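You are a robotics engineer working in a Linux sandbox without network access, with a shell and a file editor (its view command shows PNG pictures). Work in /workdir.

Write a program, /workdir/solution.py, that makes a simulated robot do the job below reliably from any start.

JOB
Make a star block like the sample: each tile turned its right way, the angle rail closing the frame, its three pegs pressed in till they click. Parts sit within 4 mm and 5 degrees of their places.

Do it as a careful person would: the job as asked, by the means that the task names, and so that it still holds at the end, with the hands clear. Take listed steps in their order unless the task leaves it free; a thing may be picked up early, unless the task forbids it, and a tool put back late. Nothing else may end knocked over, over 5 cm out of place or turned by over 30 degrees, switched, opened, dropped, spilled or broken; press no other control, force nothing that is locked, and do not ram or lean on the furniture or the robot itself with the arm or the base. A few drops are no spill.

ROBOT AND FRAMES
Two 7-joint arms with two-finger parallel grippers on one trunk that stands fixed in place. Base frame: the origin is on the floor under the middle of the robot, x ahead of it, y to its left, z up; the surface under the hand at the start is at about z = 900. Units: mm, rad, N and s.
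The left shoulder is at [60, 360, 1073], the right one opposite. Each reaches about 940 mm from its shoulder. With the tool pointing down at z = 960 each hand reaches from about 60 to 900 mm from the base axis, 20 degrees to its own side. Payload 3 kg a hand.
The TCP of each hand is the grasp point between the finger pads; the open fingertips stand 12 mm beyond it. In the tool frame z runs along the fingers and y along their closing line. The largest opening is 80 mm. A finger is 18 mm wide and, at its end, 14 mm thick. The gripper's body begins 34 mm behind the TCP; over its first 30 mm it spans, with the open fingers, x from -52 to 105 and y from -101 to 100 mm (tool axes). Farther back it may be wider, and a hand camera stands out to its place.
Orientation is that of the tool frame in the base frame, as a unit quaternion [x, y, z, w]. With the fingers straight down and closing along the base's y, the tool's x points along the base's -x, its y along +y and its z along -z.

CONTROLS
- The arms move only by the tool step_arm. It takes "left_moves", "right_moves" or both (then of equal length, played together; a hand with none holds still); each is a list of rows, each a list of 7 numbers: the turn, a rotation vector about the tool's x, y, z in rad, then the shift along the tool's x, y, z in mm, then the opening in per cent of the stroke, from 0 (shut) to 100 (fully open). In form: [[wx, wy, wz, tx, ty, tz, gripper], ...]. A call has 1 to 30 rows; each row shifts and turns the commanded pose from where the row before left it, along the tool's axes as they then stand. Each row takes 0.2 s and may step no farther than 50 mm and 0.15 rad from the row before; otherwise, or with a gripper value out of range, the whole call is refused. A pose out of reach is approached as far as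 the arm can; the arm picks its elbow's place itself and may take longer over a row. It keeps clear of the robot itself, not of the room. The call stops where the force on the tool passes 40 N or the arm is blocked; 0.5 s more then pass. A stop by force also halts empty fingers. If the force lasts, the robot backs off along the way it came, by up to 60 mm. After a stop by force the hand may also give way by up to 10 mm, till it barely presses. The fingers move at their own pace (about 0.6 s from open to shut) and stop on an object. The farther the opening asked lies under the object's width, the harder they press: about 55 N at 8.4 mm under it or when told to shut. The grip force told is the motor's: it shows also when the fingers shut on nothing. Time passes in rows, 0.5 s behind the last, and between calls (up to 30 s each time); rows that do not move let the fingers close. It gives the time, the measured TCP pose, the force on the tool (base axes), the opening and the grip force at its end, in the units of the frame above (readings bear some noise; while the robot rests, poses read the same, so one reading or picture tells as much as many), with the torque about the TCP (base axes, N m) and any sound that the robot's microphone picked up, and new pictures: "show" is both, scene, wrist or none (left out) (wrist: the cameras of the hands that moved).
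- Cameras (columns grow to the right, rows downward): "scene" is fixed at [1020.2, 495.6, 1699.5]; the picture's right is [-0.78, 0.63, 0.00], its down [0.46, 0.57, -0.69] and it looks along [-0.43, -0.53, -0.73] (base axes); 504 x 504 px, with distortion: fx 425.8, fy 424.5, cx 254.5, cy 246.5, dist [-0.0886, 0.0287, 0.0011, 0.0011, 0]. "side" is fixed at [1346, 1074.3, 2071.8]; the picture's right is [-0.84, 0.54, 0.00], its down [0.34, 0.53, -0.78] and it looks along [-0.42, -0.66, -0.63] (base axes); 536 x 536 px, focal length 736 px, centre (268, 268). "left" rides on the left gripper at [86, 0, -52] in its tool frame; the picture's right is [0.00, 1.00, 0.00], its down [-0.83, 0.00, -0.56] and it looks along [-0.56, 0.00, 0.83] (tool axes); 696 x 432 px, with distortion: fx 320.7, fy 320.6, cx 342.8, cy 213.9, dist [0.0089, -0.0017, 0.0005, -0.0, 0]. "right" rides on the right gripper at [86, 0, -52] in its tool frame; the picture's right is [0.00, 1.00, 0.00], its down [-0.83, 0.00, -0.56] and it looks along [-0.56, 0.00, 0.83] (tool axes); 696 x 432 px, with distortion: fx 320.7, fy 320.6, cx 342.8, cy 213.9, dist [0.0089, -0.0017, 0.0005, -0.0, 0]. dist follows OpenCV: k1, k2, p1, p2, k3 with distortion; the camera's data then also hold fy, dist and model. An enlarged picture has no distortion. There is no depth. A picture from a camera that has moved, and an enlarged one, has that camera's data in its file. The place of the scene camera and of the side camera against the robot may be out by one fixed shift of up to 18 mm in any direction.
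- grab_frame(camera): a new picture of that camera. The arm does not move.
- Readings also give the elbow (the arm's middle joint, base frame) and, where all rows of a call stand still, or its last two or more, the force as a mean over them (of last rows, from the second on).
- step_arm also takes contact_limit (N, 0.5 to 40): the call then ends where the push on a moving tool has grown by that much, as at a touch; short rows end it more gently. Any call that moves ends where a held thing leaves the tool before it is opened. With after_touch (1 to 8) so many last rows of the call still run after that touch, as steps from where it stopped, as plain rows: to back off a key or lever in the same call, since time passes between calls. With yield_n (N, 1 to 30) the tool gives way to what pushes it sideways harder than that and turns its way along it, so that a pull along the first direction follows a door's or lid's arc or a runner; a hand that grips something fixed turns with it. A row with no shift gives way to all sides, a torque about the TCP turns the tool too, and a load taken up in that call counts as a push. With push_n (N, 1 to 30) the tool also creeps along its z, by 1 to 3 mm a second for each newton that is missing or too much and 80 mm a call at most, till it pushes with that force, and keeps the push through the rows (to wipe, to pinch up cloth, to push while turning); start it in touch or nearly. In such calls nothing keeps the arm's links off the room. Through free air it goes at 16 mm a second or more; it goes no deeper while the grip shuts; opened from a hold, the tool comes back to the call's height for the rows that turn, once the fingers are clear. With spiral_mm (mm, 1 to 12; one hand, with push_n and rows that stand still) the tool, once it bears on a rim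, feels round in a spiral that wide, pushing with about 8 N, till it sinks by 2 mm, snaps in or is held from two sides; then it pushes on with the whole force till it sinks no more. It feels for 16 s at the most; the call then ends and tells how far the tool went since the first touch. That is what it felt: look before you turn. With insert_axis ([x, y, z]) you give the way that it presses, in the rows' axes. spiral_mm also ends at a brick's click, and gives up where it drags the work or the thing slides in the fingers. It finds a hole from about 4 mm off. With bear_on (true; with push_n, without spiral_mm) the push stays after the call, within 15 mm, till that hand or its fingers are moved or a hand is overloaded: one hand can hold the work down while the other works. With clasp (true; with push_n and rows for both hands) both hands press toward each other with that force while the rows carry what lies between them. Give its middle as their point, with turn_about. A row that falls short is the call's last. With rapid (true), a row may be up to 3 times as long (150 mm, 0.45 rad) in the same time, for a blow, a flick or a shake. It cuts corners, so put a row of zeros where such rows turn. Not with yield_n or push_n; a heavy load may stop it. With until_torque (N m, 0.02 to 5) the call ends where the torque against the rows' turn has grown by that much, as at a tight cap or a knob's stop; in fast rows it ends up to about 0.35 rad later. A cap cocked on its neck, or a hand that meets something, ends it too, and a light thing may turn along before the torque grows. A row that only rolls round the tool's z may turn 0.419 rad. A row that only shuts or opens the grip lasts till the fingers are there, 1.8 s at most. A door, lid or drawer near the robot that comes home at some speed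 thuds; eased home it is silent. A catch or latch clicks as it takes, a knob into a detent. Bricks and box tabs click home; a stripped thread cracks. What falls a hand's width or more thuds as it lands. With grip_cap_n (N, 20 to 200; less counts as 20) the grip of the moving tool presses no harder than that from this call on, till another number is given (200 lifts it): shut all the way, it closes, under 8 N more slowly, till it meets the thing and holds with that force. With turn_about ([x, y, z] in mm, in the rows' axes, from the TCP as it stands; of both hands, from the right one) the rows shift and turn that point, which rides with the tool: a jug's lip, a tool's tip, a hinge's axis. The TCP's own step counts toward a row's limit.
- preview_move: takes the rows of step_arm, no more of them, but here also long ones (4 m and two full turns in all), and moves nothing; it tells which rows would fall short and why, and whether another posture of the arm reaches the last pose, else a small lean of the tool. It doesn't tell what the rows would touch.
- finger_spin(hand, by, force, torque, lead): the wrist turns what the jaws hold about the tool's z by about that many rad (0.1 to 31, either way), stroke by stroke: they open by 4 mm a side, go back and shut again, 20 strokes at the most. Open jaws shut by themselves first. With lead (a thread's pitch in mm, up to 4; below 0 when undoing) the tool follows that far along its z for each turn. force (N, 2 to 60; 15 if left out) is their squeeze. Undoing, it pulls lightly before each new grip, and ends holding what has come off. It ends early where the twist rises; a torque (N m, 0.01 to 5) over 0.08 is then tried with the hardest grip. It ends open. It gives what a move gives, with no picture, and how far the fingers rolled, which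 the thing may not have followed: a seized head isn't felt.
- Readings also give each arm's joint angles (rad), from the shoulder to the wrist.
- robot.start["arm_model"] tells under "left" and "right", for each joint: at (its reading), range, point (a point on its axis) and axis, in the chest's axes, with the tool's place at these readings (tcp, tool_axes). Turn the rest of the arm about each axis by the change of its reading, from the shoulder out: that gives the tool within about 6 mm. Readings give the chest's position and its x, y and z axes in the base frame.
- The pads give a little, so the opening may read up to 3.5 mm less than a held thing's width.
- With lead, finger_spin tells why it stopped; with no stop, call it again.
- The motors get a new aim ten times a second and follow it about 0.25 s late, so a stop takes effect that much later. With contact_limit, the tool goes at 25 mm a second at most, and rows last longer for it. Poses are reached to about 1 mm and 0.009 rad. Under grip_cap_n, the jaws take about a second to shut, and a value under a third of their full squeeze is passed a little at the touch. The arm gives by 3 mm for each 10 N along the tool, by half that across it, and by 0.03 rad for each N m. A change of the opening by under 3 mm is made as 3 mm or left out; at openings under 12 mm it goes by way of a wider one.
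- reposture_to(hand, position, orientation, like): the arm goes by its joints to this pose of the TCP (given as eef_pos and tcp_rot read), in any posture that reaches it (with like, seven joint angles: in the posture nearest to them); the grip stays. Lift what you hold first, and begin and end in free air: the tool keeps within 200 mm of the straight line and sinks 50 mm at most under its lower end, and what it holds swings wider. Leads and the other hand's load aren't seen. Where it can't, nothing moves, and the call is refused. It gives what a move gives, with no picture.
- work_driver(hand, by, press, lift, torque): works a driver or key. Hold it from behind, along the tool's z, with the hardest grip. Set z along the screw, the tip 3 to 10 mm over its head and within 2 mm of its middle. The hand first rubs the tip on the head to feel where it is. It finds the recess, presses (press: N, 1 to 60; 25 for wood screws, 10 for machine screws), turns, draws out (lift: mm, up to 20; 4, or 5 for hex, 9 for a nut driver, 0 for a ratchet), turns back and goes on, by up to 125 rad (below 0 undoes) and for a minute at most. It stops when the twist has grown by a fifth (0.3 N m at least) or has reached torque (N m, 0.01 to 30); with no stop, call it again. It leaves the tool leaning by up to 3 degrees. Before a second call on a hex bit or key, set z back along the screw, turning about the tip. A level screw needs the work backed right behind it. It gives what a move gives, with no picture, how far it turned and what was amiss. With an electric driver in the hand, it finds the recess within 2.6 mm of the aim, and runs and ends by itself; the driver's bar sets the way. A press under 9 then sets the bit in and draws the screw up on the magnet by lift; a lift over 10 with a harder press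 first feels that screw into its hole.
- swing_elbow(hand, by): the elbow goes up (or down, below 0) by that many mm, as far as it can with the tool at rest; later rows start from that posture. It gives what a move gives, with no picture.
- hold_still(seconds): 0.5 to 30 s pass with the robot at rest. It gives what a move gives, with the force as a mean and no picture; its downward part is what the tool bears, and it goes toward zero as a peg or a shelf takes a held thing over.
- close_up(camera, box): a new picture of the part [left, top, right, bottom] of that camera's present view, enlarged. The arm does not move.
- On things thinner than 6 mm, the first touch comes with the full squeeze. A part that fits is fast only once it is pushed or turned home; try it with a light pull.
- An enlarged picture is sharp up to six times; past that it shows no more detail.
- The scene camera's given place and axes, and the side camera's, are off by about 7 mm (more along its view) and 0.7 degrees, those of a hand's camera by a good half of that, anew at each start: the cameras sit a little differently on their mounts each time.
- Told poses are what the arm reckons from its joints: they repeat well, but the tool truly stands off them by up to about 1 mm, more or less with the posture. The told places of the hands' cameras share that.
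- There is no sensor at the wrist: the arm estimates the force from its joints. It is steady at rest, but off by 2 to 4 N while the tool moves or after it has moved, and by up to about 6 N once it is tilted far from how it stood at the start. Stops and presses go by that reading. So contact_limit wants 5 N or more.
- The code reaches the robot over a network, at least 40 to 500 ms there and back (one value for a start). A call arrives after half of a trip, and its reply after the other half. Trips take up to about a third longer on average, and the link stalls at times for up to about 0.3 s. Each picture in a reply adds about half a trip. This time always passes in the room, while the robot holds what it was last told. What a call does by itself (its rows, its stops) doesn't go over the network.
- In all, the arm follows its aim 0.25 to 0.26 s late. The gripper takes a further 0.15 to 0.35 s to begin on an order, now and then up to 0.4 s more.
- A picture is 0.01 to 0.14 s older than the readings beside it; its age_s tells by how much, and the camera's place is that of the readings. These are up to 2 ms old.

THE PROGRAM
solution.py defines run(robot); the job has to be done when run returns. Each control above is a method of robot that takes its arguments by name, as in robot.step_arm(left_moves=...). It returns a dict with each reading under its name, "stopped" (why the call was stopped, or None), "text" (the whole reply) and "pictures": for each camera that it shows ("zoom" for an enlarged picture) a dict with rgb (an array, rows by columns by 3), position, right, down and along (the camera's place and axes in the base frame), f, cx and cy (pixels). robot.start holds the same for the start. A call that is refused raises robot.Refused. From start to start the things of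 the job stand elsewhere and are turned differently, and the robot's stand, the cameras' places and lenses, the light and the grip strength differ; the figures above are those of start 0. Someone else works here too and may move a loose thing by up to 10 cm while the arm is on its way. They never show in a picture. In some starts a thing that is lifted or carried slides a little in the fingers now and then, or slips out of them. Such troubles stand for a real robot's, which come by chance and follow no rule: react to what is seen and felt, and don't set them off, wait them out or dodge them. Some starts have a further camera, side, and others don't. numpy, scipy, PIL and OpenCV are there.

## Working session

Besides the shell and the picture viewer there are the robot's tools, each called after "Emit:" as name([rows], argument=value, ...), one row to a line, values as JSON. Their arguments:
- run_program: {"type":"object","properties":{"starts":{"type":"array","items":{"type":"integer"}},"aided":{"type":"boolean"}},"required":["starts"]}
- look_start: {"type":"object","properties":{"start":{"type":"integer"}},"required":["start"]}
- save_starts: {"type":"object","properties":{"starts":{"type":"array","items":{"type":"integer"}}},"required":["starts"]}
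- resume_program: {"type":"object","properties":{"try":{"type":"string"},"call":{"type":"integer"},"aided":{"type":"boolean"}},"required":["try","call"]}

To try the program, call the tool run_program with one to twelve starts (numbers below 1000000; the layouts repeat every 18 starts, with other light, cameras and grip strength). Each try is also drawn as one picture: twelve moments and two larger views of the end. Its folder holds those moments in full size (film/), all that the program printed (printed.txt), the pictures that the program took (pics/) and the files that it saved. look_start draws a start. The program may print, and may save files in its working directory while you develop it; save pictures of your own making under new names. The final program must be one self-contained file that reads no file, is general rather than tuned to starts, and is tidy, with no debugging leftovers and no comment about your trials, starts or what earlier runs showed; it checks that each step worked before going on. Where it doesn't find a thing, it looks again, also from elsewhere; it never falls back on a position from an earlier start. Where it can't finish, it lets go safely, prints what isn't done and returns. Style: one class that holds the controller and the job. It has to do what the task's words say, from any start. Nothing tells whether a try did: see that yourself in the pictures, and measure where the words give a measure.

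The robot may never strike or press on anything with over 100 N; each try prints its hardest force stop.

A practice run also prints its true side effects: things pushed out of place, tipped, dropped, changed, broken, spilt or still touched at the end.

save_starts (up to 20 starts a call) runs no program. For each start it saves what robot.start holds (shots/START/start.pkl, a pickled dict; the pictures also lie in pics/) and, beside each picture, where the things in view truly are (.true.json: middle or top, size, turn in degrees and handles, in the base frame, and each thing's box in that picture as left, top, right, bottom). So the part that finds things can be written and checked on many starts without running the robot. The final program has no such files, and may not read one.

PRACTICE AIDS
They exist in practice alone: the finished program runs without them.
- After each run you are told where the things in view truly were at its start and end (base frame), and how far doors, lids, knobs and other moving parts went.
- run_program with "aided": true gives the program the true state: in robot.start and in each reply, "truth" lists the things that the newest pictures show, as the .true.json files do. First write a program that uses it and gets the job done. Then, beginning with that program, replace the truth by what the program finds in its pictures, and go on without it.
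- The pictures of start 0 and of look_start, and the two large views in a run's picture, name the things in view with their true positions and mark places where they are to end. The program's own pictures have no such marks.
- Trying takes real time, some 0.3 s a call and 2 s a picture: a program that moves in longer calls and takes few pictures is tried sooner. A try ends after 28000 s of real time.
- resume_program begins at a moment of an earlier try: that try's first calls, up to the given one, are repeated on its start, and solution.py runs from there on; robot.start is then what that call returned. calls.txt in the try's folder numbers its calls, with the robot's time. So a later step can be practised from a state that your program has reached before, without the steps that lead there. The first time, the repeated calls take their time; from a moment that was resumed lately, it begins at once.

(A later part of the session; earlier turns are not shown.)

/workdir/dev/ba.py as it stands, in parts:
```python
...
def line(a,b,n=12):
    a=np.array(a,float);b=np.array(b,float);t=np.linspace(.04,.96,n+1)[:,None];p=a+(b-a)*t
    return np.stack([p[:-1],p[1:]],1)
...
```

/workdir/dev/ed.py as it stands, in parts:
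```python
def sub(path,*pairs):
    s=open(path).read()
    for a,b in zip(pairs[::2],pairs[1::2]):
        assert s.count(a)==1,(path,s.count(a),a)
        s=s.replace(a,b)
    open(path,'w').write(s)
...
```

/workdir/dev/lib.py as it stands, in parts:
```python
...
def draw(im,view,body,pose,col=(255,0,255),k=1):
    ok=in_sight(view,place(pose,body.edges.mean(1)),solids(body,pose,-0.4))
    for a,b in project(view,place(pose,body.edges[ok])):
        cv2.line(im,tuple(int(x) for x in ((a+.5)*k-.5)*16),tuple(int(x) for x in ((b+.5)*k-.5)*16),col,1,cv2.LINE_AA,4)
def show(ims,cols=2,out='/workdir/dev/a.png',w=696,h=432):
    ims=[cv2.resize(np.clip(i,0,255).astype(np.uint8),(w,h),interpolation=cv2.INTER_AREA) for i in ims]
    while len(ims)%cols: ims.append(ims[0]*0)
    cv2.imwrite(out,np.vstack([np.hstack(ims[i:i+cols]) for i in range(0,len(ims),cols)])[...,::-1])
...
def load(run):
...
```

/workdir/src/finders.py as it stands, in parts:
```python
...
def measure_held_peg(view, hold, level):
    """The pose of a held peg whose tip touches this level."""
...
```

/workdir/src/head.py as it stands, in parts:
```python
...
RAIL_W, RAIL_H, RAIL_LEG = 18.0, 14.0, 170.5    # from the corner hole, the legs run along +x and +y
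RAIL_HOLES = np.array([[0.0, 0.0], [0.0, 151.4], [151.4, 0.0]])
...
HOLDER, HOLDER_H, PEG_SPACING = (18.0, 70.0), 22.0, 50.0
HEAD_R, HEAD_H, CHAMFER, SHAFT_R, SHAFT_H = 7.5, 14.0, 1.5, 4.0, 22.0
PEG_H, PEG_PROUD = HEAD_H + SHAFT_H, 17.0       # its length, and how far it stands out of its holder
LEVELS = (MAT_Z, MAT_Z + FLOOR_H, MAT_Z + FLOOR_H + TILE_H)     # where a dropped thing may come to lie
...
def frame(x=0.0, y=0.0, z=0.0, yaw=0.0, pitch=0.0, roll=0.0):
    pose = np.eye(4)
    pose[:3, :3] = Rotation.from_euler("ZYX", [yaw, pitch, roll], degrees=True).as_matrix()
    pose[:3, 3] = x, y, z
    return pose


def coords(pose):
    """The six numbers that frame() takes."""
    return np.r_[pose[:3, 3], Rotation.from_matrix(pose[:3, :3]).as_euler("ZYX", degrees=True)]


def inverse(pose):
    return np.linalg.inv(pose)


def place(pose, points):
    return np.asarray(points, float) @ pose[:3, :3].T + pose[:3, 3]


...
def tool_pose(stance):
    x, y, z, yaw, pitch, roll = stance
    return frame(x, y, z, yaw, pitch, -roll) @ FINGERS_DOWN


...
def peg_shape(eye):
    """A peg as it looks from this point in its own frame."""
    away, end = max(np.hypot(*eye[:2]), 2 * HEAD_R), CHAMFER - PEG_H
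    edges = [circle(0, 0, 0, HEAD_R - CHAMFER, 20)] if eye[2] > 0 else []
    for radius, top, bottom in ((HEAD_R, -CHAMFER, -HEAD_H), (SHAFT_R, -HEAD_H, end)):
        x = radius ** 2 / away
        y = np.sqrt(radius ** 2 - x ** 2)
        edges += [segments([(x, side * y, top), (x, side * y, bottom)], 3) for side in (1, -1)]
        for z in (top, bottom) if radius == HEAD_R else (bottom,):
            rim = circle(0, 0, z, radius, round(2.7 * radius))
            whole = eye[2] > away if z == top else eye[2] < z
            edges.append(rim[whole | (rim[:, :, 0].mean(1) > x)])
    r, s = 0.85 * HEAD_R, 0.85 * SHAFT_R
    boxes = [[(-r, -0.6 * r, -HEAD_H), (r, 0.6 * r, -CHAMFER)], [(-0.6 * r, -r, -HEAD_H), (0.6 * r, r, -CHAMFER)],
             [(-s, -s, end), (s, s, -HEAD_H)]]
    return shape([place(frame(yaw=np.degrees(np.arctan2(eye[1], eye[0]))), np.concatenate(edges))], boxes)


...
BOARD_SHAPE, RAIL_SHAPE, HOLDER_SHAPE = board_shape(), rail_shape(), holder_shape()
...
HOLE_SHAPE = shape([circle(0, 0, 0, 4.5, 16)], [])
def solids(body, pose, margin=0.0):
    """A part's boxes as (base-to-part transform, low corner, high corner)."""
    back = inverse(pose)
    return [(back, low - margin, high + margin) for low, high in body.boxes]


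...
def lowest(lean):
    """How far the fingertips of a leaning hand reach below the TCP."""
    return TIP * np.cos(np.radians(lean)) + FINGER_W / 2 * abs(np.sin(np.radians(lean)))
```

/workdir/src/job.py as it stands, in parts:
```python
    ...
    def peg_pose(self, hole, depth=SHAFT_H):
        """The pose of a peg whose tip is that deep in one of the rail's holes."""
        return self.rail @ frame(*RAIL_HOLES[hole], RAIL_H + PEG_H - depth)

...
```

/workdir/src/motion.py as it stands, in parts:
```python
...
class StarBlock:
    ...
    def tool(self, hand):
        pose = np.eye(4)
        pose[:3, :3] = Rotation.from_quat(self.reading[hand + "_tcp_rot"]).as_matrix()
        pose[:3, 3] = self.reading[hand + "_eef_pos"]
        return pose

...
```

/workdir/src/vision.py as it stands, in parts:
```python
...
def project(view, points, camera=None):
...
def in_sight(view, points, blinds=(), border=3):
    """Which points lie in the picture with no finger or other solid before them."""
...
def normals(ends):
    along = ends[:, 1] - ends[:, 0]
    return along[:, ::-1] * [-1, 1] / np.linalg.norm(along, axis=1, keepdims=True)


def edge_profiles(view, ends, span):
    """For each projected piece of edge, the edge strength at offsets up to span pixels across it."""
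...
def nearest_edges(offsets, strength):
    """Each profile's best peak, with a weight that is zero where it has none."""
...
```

```bash
cd /workdir && cat dev/debug.py dev/build.py dev/lib.py dev/res.py dev/b2.py dev/ed.py; cat runs/018_start3/log.txt
```

```text
def _fmt(x):
    if isinstance(x, (float, np.floating)): return "%.2f" % x
    if isinstance(x, (np.ndarray, list)):
        try: return "[" + " ".join("%.1f" % v for v in np.ravel(x)) + "]"
        except Exception: pass
    return str(x)
def _note(self, *a):
    with open("log.txt", "a") as f:
        f.write("%5.0f p%d c%d " % (self.reading["time_s"], getattr(self, "npic", 0) - 1, getattr(self.robot, "ncall", 0)) + " ".join(_fmt(x) for x in a) + "\n")
def _keep(self, picture, tool, arm, width):
    import pickle
    self.npic = getattr(self, "npic", 0) + 1
    p = {k: v for k, v in picture.items() if k != "rgb"}
    st = {k: getattr(self, k) for k in vars(self) if k not in ("robot", "reading")}
    with open("views.pk", "ab") as f: pickle.dump((p, tool, arm.mount, arm.balance, width, st, getattr(self.robot, "ncall", 0)), f)
StarBlock.note, StarBlock.keep = _note, _keep
class _Count:
    def __init__(self, robot):
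        self.r, self.ncall, self.start, self.Refused = robot, 0, robot.start, robot.Refused
        self.last, self.shut = robot.start, {}
        self.rng = np.random.default_rng(int(abs(sum(self.start["left_eef_pos"]) * 1000)) + DROP.get("seed", 0))
    def __getattr__(self, name):
        f = getattr(self.r, name)
        def call(**k):
            self.ncall += 1
            out = _drop(self, f, k) if name == "step_arm" else f(**k)
            self.last = out
            snd = [l for l in out.get("text", "").split("\n") if "sound" in l.lower() or "heard" in l.lower()]
            if snd:
                with open("log.txt", "a") as g: g.write("      c%d SOUND %s\n" % (self.ncall, snd))
            return out
        return call
DROP = {}
def _drop(self, f, k):
    key = "right_moves" if "right_moves" in k else "left_moves"
    hand, rows = key[:-6], k[key]
    last = getattr(self, "last", self.start)
    width = last.get(hand + "_width", 80)
    what = "tile" if width > 30 else "rail" if width > 15.5 else "peg"
    held = getattr(self, "shut", {}).get(hand) and width > 4 and all(r[6] == 0 for r in rows)
    self.shut = {**getattr(self, "shut", {}), hand: rows[-1][6] == 0}
    if held and what in DROP and DROP[what][1] > 0 and "push_n" not in k and len(rows) > 1:
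        hits = np.flatnonzero(self.rng.random(len(rows)) < DROP[what][0])
        if len(hits):
            DROP[what][1] -= 1
            n = hits[0]
            rows = [list(r) for r in rows[:n + 3]]
            for r in rows[n:]: r[6] = min(100, (width + 9) / 0.8)
            self.ncall += 1
            f(**{**k, key: rows})
            out = dict(f(**{key: [[0, 0, 0, 0, 0, 0, 0]]}))
            out["stopped"] = "TEST DROP"
            with open("log.txt", "a") as g: g.write("      c%d TEST DROP %s row %d\n" % (self.ncall, what, n))
            return out
    return f(**k)
_run = run
def run(robot):
    import traceback, time
    t = time.process_time()
    try: _run(_Count(robot))
    except Exception: print(traceback.format_exc()[-600:])
    print("cpu %.0f" % (time.process_time() - t))
import sys,os
src=''.join(open(f'/workdir/src/{n}.py').read() for n in ('head','vision','finders','motion','job'))
if 'final' in sys.argv:
    src=''.join(l for l in src.splitlines(True) if '#DBG' not in l)
else:
    src+=open('/workdir/dev/debug.py').read()
    for extra in sys.argv[1:]: src+=open(extra).read()
compile(src,'solution.py','exec')
open('/workdir/solution.py','w').write(src); print(len(src.splitlines()),'lines')
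import sys, json, glob, pickle, time, os
import numpy as np, cv2
np.set_printoptions(precision=2,suppress=True,linewidth=160)
exec(open('/workdir/src/head.py').read()+open('/workdir/src/vision.py').read()+open('/workdir/src/finders.py').read())
def start_view(s,hand='right'):
    d=pickle.load(open(f'/workdir/shots/{s}/start.pkl','rb'))
    T=np.eye(4); T[:3,:3]=Rotation.from_quat(d[hand+'_tcp_rot']).as_matrix(); T[:3,3]=d[hand+'_eef_pos']
    th={}
    for f in glob.glob(f'/workdir/shots/{s}/pics/*.true.json'):
        for t in json.load(open(f))['things']: th[tuple(t['centre'])]=t
    return make_view(d['pictures'][hand],T,np.eye(4),np.ones(3),80),list(th.values())
def draw(im,view,body,pose,col=(255,0,255),k=1):
    ok=in_sight(view,place(pose,body.edges.mean(1)),solids(body,pose,-0.4))
    for a,b in project(view,place(pose,body.edges[ok])):
        cv2.line(im,tuple(int(x) for x in ((a+.5)*k-.5)*16),tuple(int(x) for x in ((b+.5)*k-.5)*16),col,1,cv2.LINE_AA,4)
def show(ims,cols=2,out='/workdir/dev/a.png',w=696,h=432):
    ims=[cv2.resize(np.clip(i,0,255).astype(np.uint8),(w,h),interpolation=cv2.INTER_AREA) for i in ims]
    while len(ims)%cols: ims.append(ims[0]*0)
    cv2.imwrite(out,np.vstack([np.hstack(ims[i:i+cols]) for i in range(0,len(ims),cols)])[...,::-1])
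exec(open('/workdir/src/motion.py').read()+open('/workdir/src/job.py').read())
StarBlock.note=lambda self,*a: print(*a)
def load(run):
    d=glob.glob(f'/workdir/runs/{run}')[0]; out=[]
    files=[f for f in sorted(glob.glob(d+'/pics/*.png')) if not os.path.basename(f).startswith('000')]
    with open(d+'/views.pk','rb') as f:
        while True:
            try: out.append(pickle.load(f))
            except EOFError: break
    files=files[-len(out):]
    def get(k):
        p,tool,mount,bal,width,st,nc=out[k]
        v=make_view({**p,'rgb':cv2.imread(files[k])[...,::-1]},tool,mount,bal,width)
        j=StarBlock.__new__(StarBlock); j.__dict__.update(st); v.call=nc
        return v,j
    get.n=len(out)
    return get
# python3 dev/res.py RUN PIC body.py  -> solution.py that restores the job state at that picture and runs body(job); prints call number
import sys, pickle, base64, zlib, subprocess, glob
run,k,body=sys.argv[1],int(sys.argv[2]),sys.argv[3]
out=[]
with open(f'/workdir/runs/{run}/views.pk','rb') as f:
    while True:
        try: out.append(pickle.load(f))
        except EOFError: break
st,nc=out[k][5],out[k][6]
st.pop('npic',None)
base=st.pop('base',0)
blob=base64.b64encode(zlib.compress(pickle.dumps(st))).decode()
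open('/workdir/dev/_res.py','w').write(f'''
def _run(robot):
    import pickle, base64, zlib
    job = StarBlock.__new__(StarBlock)
    job.__dict__.update(_DEFAULTS())
    job.__dict__.update(pickle.loads(zlib.decompress(base64.b64decode("{blob}"))))
    job.robot, job.reading = robot, robot.start
    robot.ncall = {nc}
    body(job)
def _DEFAULTS(): return dict(pinned=[], fallen=[], clicks=0, lost=None, origin=None)
'''+open(body).read())
subprocess.run(['python3','/workdir/dev/build.py','/workdir/dev/_res.py'])
print('resume',run,'call',nc)
def body(job):
    hold=inverse(job.holder)@np.eye(4)
    hold=tool_pose([0,0,lowest(0)-HEAD_H,0,0,0])
    job.origin=SimpleNamespace(stance=np.array([482.2,127.5,937.3,10.4,0,0]),opening=30)
    job.stand_peg('right',hold,2)
    if job.peg_stands(2) and job.press_peg(2): job.pinned.append(2)
    job.seat_rail(0.5)
    job.pin_rail(); job.verify(); job.park(job.hand)
def sub(path,*pairs):
    s=open(path).read()
    for a,b in zip(pairs[::2],pairs[1::2]):
        assert s.count(a)==1,(path,s.count(a),a)
        s=s.replace(a,b)
    open(path,'w').write(s)
def between(path,a,b,new):
    s=open(path).read(); i=s.index(a); j=s.index(b,i+1) if b else len(s)
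    open(path,'w').write(s[:i]+new+s[j:])
  698 p-1 c400 STOP right stopped in row 6 (right hand): the force on the tool changed by as muc [736.8 -315.6 957.3 14.9 0.0 0.0] [0.7 0.3 8.0 0.0 0.1 -0.1]
  698 p0 c402   aim 2 0.75 [-1.0 0.4 0.1 -0.0 2.4 -0.2] 0.93 13 [0.3 0.6]
  703 p0 c405   lower [-0.3 0.5 -12.4 0.0 -0.4 -0.2] [1.1 1.7 1.2]
  707 p1 c409   stands 11.00 0.74 46 1.00
      c411 SOUND ['heard: snap']
  715 p1 c411 STOP right stopped in row 28 (right hand): the force on the tool changed by as mu [726.8 -315.6 942.3 0.0 0.0 0.0] [2.5 -1.5 15.1 -0.3 -0.5 -0.1]
  715 p1 c411   press right [726.8 -315.6 957.3 0.0 0.0 0.0] 1 0.10 [-2.3 -1.3 1.6]
  718 p2 c414 board 0.97 [0.2 0.3 -0.0]
  718 p2 c414   rail seat 0.75 [-0.6 0.8 -0.1 0.8 -0.6 0.3]
  723 p4 c418 peg right [473.6 174.2 937.3 10.4 0.0 0.0] [0.7 0.1 0.0 -0.0 0.0 0.0] 0.93 54 1.00
  728 p4 c421   grasp 33.00 False 13.60 52.70
  736 p4 c425 STOP right stopped in row 7 (right hand): the force on the tool changed by as muc [585.2 -315.2 957.3 14.8 0.0 0.0] [0.9 0.3 8.3 0.1 -0.1 0.1]
  737 p5 c427   aim 0 0.74 [1.9 0.4 -0.3 -0.0 -0.4 0.3] 0.94 15 [0.3 -0.1]
  741 p5 c430 STOP right stopped in row 4 (right hand): the force on the tool changed by as muc [574.1 -316.1 951.6 14.8 0.4 0.3] [-0.2 0.5 14.0 0.1 -0.1 -0.1]
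  741 p5 c430   lower [-0.2 0.5 -0.0 0.1 -0.1 -0.1] [-2.2 -0.5 -1.0]
  747 p5 c432 STOP right stopped in row 3 (right hand): it sank and bears again, or is held fro [573.9 -315.6 965.6 14.9 0.4 0.2] [2.7 0.9 -15.0 -0.1 -0.1 0.0]
  747 p5 c432   spiral [2.5 1.4 -15.0 -0.0 -0.2 -0.1] stopped in row 3 (right hand): it sank and bears again, or is held from two sides; the commanded pose is now the measured one
  751 p6 c437   stands 11.00 0.60 37 1.00
      c439 SOUND ['heard: snap']
  758 p6 c439 STOP right stopped in row 26 (right hand): the force on the tool changed by as mu [575.2 -315.2 942.3 0.0 0.0 0.0] [1.1 -0.0 14.9 -0.1 -0.1 0.1]
  758 p6 c439   press right [575.2 -315.2 957.3 0.0 0.0 0.0] 1 -0.10 [1.0 -0.2 1.8]
  765 p8 c444 peg right [465.1 220.9 937.3 10.4 0.0 0.0] [0.6 -0.0 0.0 0.0 0.0 0.0] 0.93 54 1.00
  769 p8 c447   grasp 33.00 False 13.60 52.60
  777 p8 c451 STOP right stopped in row 6 (right hand): the force on the tool changed by as muc [575.7 -153.8 957.3 14.8 0.0 0.0] [-0.7 -0.3 8.6 -0.0 0.1 -0.2]
  778 p9 c453   aim 1 0.76 [2.3 0.2 -0.6 0.0 -0.6 -0.6] 0.88 14 [0.3 0.5]
  781 p9 c456 STOP right stopped in row 5 (right hand): the force on the tool changed by as muc [574.0 -164.6 951.9 14.8 0.6 -0.6] [1.2 0.8 13.7 -0.0 0.1 0.1]
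  781 p9 c456   lower [1.2 0.8 -0.3 -0.0 0.1 0.1] [-0.6 -0.6 -3.1]
  788 p9 c458 STOP right stopped in row 3 (right hand): it sank and bears again, or is held fro [575.0 -163.9 965.6 14.8 0.7 -0.6] [2.0 0.0 -16.4 -0.0 -0.4 -0.3]
  788 p9 c458   spiral [3.0 0.7 -16.7 -0.0 -0.3 -0.2] stopped in row 3 (right hand): it sank and bears again, or is held from two sides; the commanded pose is now the measured one
  793 p10 c463   stands 11.00 0.45 28 1.00
  793 p10 c463   stands 15.00 0.74 43 1.00
      c465 SOUND ['heard: snap']
  800 p10 c465 STOP right stopped in row 26 (right hand): the force on the tool changed by as mu [575.6 -163.8 942.3 0.0 0.0 0.0] [0.2 0.9 15.1 0.1 0.1 -0.0]
  800 p10 c465   press right [575.6 -163.8 957.3 0.0 0.0 0.0] 1 0.10 [-1.9 -1.9 0.2]
  803 p11 c468 board 0.97 [0.0 -0.2 0.0]
  803 p11 c468 verify [0.0 -0.2 0.1 -0.1 -0.0 -0.2 -0.1 1.1 -0.1 -0.2 0.5 0.9 0.0 -0.1 0.2 0.1] 0.71 [-0.9 0.4 -0.3 0.4 -0.9 -0.2]
```

```bash
cd /workdir && cat > dev/t30.py <<'EOF'
exec(open('/workdir/dev/lib.py').read())
g=load('018_start3')
ims=[]
for k,hole in ((0,2),(5,0),(9,1)):
    v,j=g(k)
    hold=tool_pose([0,0,lowest(0)-HEAD_H,0,0,0])
    rim=j.peg_pose(hole,0)@frame(z=-PEG_H)
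    v.fingers=[]
    nom=v.tool@inverse(hold); print(k, 'nominal tip z - rim', place(nom,[0,0,-PEG_H])[2]-rim[2,3], coords(v.tool))
    nom[2,3]+=rim[2,3]-place(nom,[0,0,-PEG_H])[2]
    peg=measure_held_peg(v,hold,rim[2,3]); print(measure_held_peg.last)
    im=np.ascontiguousarray(np.clip(v.image,0,255).astype(np.uint8))
    raw=im.copy()
    draw(im,v,peg_shape(place(inverse(nom),v.eye)),nom,(0,255,255))
    draw(im,v,peg_shape(place(inverse(peg),v.eye)),peg,(255,0,255))
    draw(im,v,HOLE_SHAPE,rim,(0,255,0))
    ims+=[raw,im]
show(ims,2)
EOF
python3 dev/t30.py
```

```text
0 nominal tip z - rim -0.09986293240729083 [ 736.6  -316.2   965.2  -165.07   -0.1   179.87]
(np.float64(0.75), array([-1.05,  0.39,  0.07, -0.  ,  2.44, -0.21]))
5 nominal tip z - rim 0.30013706759268644 [ 586.2  -314.9   965.6  -165.07    0.1  -179.87]
(np.float64(0.7352941176470589), array([ 1.91,  0.44, -0.31, -0.  , -0.44,  0.28]))
9 nominal tip z - rim 0.6002742055882209 [ 575.   -154.1   965.9  -165.18    0.03  179.77]
(np.float64(0.7647058823529411), array([ 2.31,  0.18, -0.6 ,  0.  , -0.64, -0.65]))
```

View /workdir/dev/a.png

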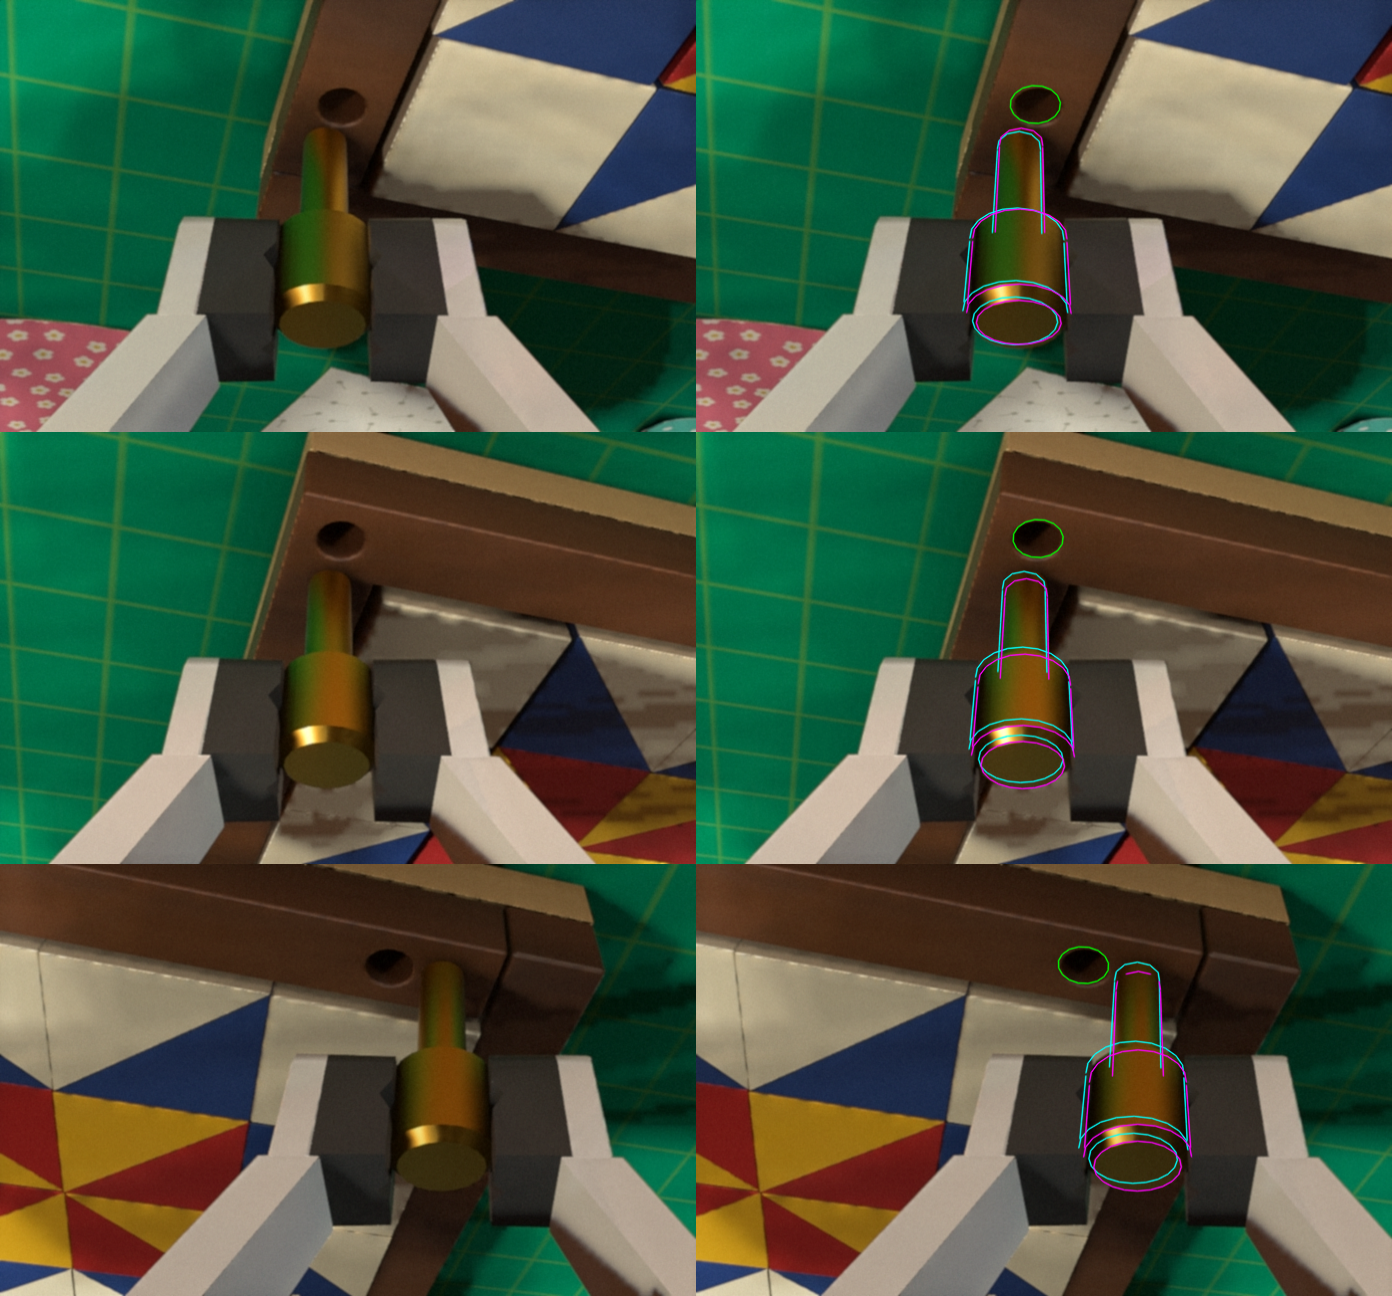

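```bash
cd /workdir && ls shots | head -30; python3 - <<'EOF'
import json,glob
for s in (0,3):
    for f in glob.glob(f'/workdir/shots/{s}/pics/*scene*.true.json'):
        d=json.load(open(f))
        for t in d['things']:
            if 'tile' not in json.dumps(t): print(s,json.dumps(t)[:260])
EOF
cat > dev/t31.py <<'EOF'
exec(open('/workdir/dev/lib.py').read())
g=load('018_start3')
ims=[]
for k,hole in ((5,0),(9,1)):
    v,j=g(k)
    hold=tool_pose([0,0,lowest(0)-HEAD_H,0,0,0])
    rim=j.peg_pose(hole,0)@frame(z=-PEG_H)
    nom=v.tool@inverse(hold); nom[2,3]+=rim[2,3]-place(nom,[0,0,-PEG_H])[2]
    c=project(v,place(nom,[0,0,-16])).astype(int)
    K=4
    im=cv2.resize(np.clip(v.image*1.5,0,255).astype(np.uint8),None,fx=K,fy=K,interpolation=cv2.INTER_CUBIC)
    raw=im.copy()
    v.fingers=[]
    draw(im,v,peg_shape(place(inverse(nom),v.eye)),nom,(0,255,255),K)
    sl=np.s_[(c[1]-135)*K:(c[1]+115)*K,(c[0]-55)*K:(c[0]+55)*K]
    ims+=[raw[sl],im[sl]]
cv2.imwrite('/workdir/dev/a.png',np.hstack(ims)[...,::-1])
EOF
python3 dev/t31.py
```

```text
0
1
10
11
12
13
14
15
16
17
2
3
4
5
6
7
8
9
```

View /workdir/dev/a.png

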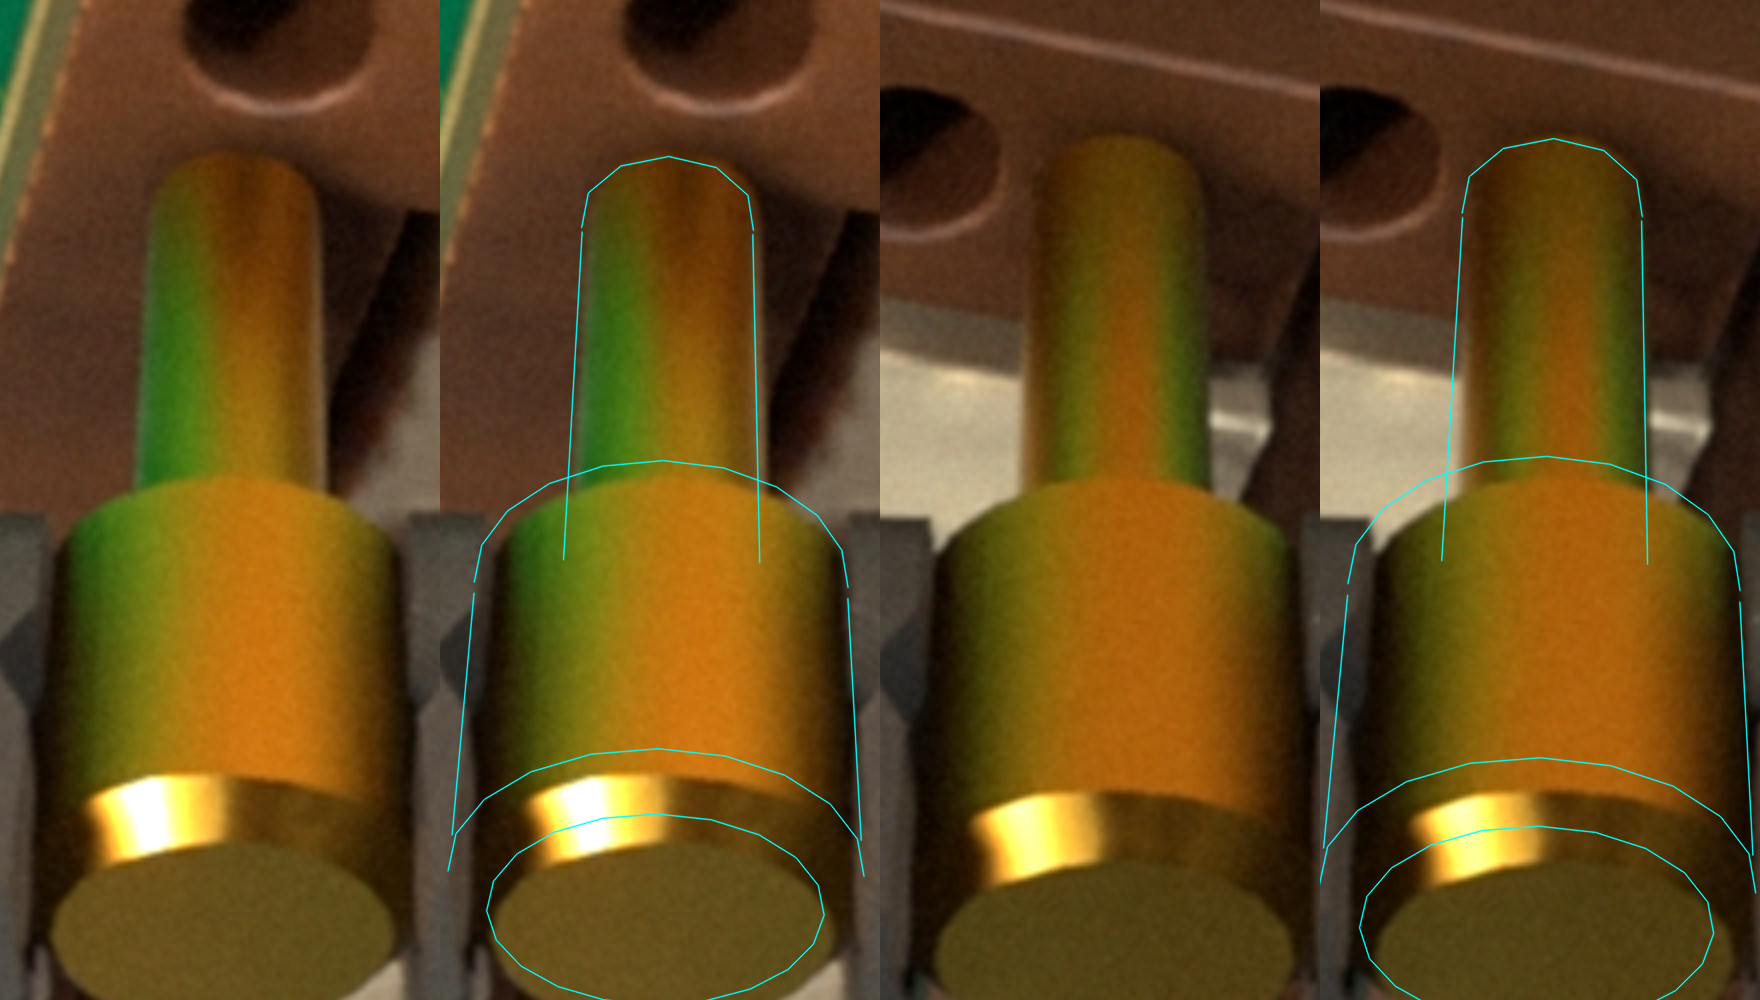

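```bash
cd /workdir && cat > dev/t32.py <<'EOF'
exec(open('/workdir/dev/lib.py').read())
import re
# gather close views of pegs in the holder (take_peg), standing, held
items=[]
g=load('018_start3')
hold=tool_pose([0,0,lowest(0)-HEAD_H,0,0,0])
for k,hole in ((0,2),(5,0),(9,1)):
    v,j=g(k); v.fingers=[]
    nom=v.tool@inverse(hold); tip=place(nom,[0,0,-PEG_H]); tip[2]=931
    items.append(('held',v,frame(*tip),[],[0,1]))
for k,slot in ((4,0),(8,1),(3,0),(3,1),(7,1)):
    v,j=g(k)
    c=[j.holder@frame(0,s*50,2.7) for s in (-1,0,1)]
    c.sort(key=lambda p:p[1,3])
    items.append(('holder',v,c[slot+1],solids(HOLDER_SHAPE,j.holder),[0,1]))
for k,hole,d in ((1,2,11),(6,0,12.5),(10,1,15)):
    v,j=g(k)
    items.append(('stand',v,j.rail@frame(*RAIL_HOLES[hole],RAIL_H-d),solids(RAIL_SHAPE,j.rail),[0,1,2]))
def model(d,eye):
    hr,tr,ch,hh,sh,sr,tc=d
    out=[]
    def ring(r,z,n,which):
        a=np.linspace(0,2*np.pi,n+1); 
        p=np.c_[r*np.cos(a),r*np.sin(a),np.full(n+1,z)]; e=np.stack([p[:-1],p[1:]],1)
        e[:,:,:2]/=np.cos(0.8*np.pi/n)
        m=np.cos((a[:-1]+a[1:])/2)
        return e if which=='all' else e[m>0.1]
    away=np.hypot(*eye[:2])
    out+=[ring(tr,sh+hh,24,'all'),ring(hr,sh+hh-ch,24,'near'),ring(hr,sh,24,'near'),ring(sr,tc,16,'near')]
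    for r,z0,z1,n in ((hr,sh,sh+hh-ch,5),(sr,tc,sh-5,6)):
        x=r*r/away;y=np.sqrt(r*r-x*x); z=np.linspace(z0+.5,z1-.5,n+1)
        for s in (1,-1):
            p=np.c_[np.full(n+1,x),np.full(n+1,s*y),z]; out.append(np.stack([p[:-1],p[1:]],1))
    return place(frame(yaw=np.degrees(np.arctan2(eye[1],eye[0]))),np.concatenate(out))
d=np.array([7.1,6,1.8,14.3,22.4,4,1.4]); off=[np.zeros(3) for _ in items]
def ends(d,it,o):
    kind,v,p,bl,free=it; p=p@frame(*o); return place(p,model(d,place(inverse(p),v.eye)))
for win in (9,7,5,4,3,2.5,2,2):
    obs=[]
    for it,o in zip(items,off):
        v=it[1]; E=ends(d,it,o); ok=in_sight(v,E.mean(1),it[3],6); e=project(v,E[ok])
        offs,st=edge_profiles(v,e,win); o_,w=nearest_edges(offs,st); n=normals(e)
        obs.append((ok,e.mean(1)+o_[:,None]*n,n,np.sqrt(w)))
    def res(x):
        out=[]
        for i,(it,(ok,px,n,w)) in enumerate(zip(items,obs)):
            o=x[7+3*i:10+3*i]
            out.append(((project(it[1],ends(x[:7],it,o)[ok]).mean(1)-px)*n).sum(1)*w)
            out.append(o*[.3,.3,.1 if 2 in it[4] else 30])
        return np.concatenate(out)
    x=least_squares(res,np.r_[d,np.ravel(off)],loss='cauchy',f_scale=win/4).x
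    d=x[:7]; off=x[7:].reshape(-1,3); print(d, np.median(np.abs(res(x))))
ims=[]
for it,o in zip(items,off):
    print(it[0],o)
    v=it[1]; E=project(v,ends(d,it,o)); c=E.reshape(-1,2).mean(0).astype(int); h=int(np.ptp(E.reshape(-1,2),axis=0).max()*.6)
    K=4; im=cv2.resize(np.clip(v.image*1.4,0,255).astype(np.uint8),None,fx=K,fy=K,interpolation=cv2.INTER_CUBIC)
    for a,b in E: cv2.line(im,tuple(int(x) for x in ((a+.5)*K-.5)*16),tuple(int(x) for x in ((b+.5)*K-.5)*16),(0,255,255),1,cv2.LINE_AA,4)
    ims.append(im[max(0,c[1]-h)*K:(c[1]+h)*K,max(0,c[0]-h//2-8)*K:(c[0]+h//2+8)*K])
show(ims,6,w=270,h=480)
EOF
python3 dev/t32.py
```

```text
[ 7.23  6.07  1.9  14.85 21.2   3.83 -0.72] 0.7793387890031352
[ 7.27  6.02  1.83 14.78 21.52  3.79 -0.4 ] 0.622934934149683
[ 7.36  6.05  1.77 14.8  21.29  3.76 -0.86] 0.5621551148991614
[ 7.5   6.15  1.79 15.05 20.12  3.83 -2.42] 0.5100830734394844
[ 7.51  6.12  1.77 14.99 20.33  3.81 -2.16] 0.4235305016817791
[ 7.49  6.08  1.74 14.89 20.74  3.79 -1.64] 0.39169903560701863
[ 7.45  6.01  1.68 14.64 21.62  3.73 -0.56] 0.351938014755191
[ 7.45  6.    1.69 14.64 21.58  3.76 -0.56] 0.35928183864334945
held [ 0.57  0.41 -0.  ]
held [ 1.18  0.55 -0.  ]
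held [1.43 0.74 0.  ]
holder [ 1.36 -0.04  0.  ]
holder [ 0.38 -0.32  0.  ]
holder [0.52 0.01 0.  ]
holder [ 0.43 -2.41  0.  ]
holder [ 0.7  -2.54  0.  ]
stand [ 0.66  0.29 -0.35]
stand [ 1.78  0.95 -2.4 ]
stand [ 1.23  0.34 -0.6 ]
```

View /workdir/dev/a.png

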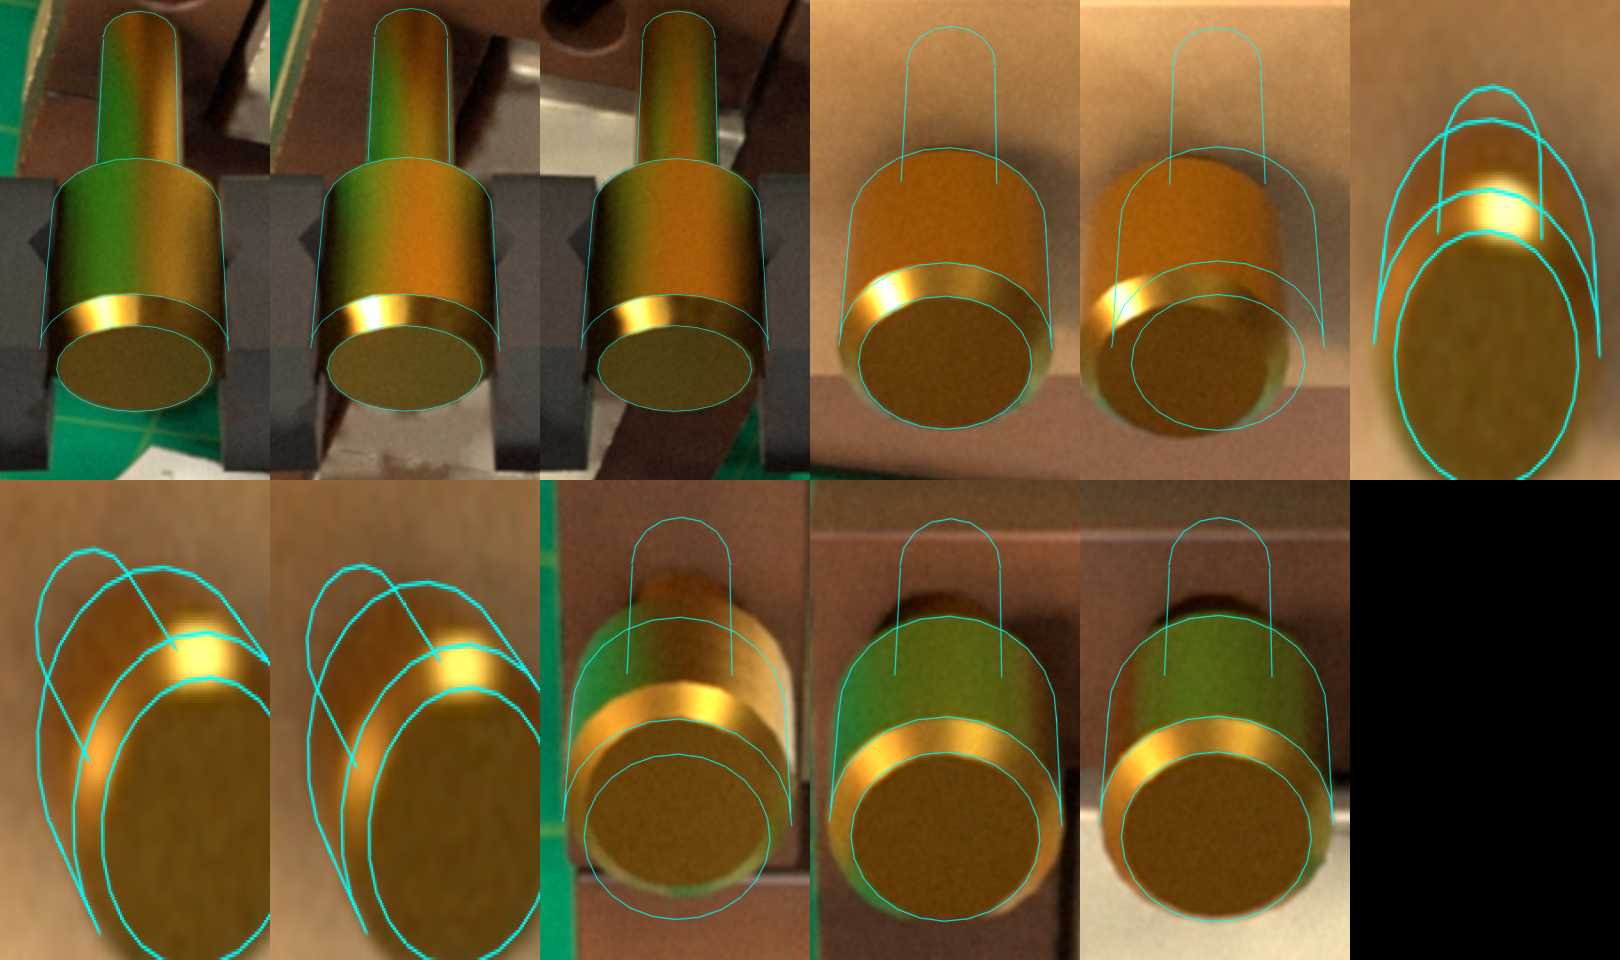

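```bash
cd /workdir && python3 - <<'EOF'
exec(open('dev/ed.py').read())
sub('src/head.py','HEAD_R, HEAD_H, CHAMFER, SHAFT_R, SHAFT_H = 7.5, 14.0, 1.5, 4.0, 22.0','HEAD_R, HEAD_H, CHAMFER, SHAFT_R, SHAFT_H = 7.5, 14.4, 1.6, 3.8, 22.4',
 'HEAD_H + SHAFT_H, 17.0 ','HEAD_H + SHAFT_H, 17.5 ',
 'away, end = max(np.hypot(*eye[:2]), 2 * HEAD_R), CHAMFER - PEG_H','away, end = max(np.hypot(*eye[:2]), 2 * HEAD_R), 0.5 - PEG_H')
EOF
python3 dev/t30.py; python3 dev/build.py
```

```text
0 nominal tip z - rim -0.499861333951344 [ 736.6  -316.2   965.2  -165.07   -0.1   179.87]
(np.float64(0.8181818181818182), array([-0.09,  0.09,  0.5 ,  0.  , -0.45, -0.62]))
5 nominal tip z - rim -0.09986133395136676 [ 586.2  -314.9   965.6  -165.07    0.1  -179.87]
(np.float64(0.7878787878787878), array([ 0.43,  0.15,  0.1 , -0.  , -0.08,  0.03]))
9 nominal tip z - rim 0.2002774033210244 [ 575.   -154.1   965.9  -165.18    0.03  179.77]
(np.float64(0.7575757575757576), array([ 0.58,  0.09, -0.2 , -0.  ,  0.1 , -0.64]))
1923 lines
```

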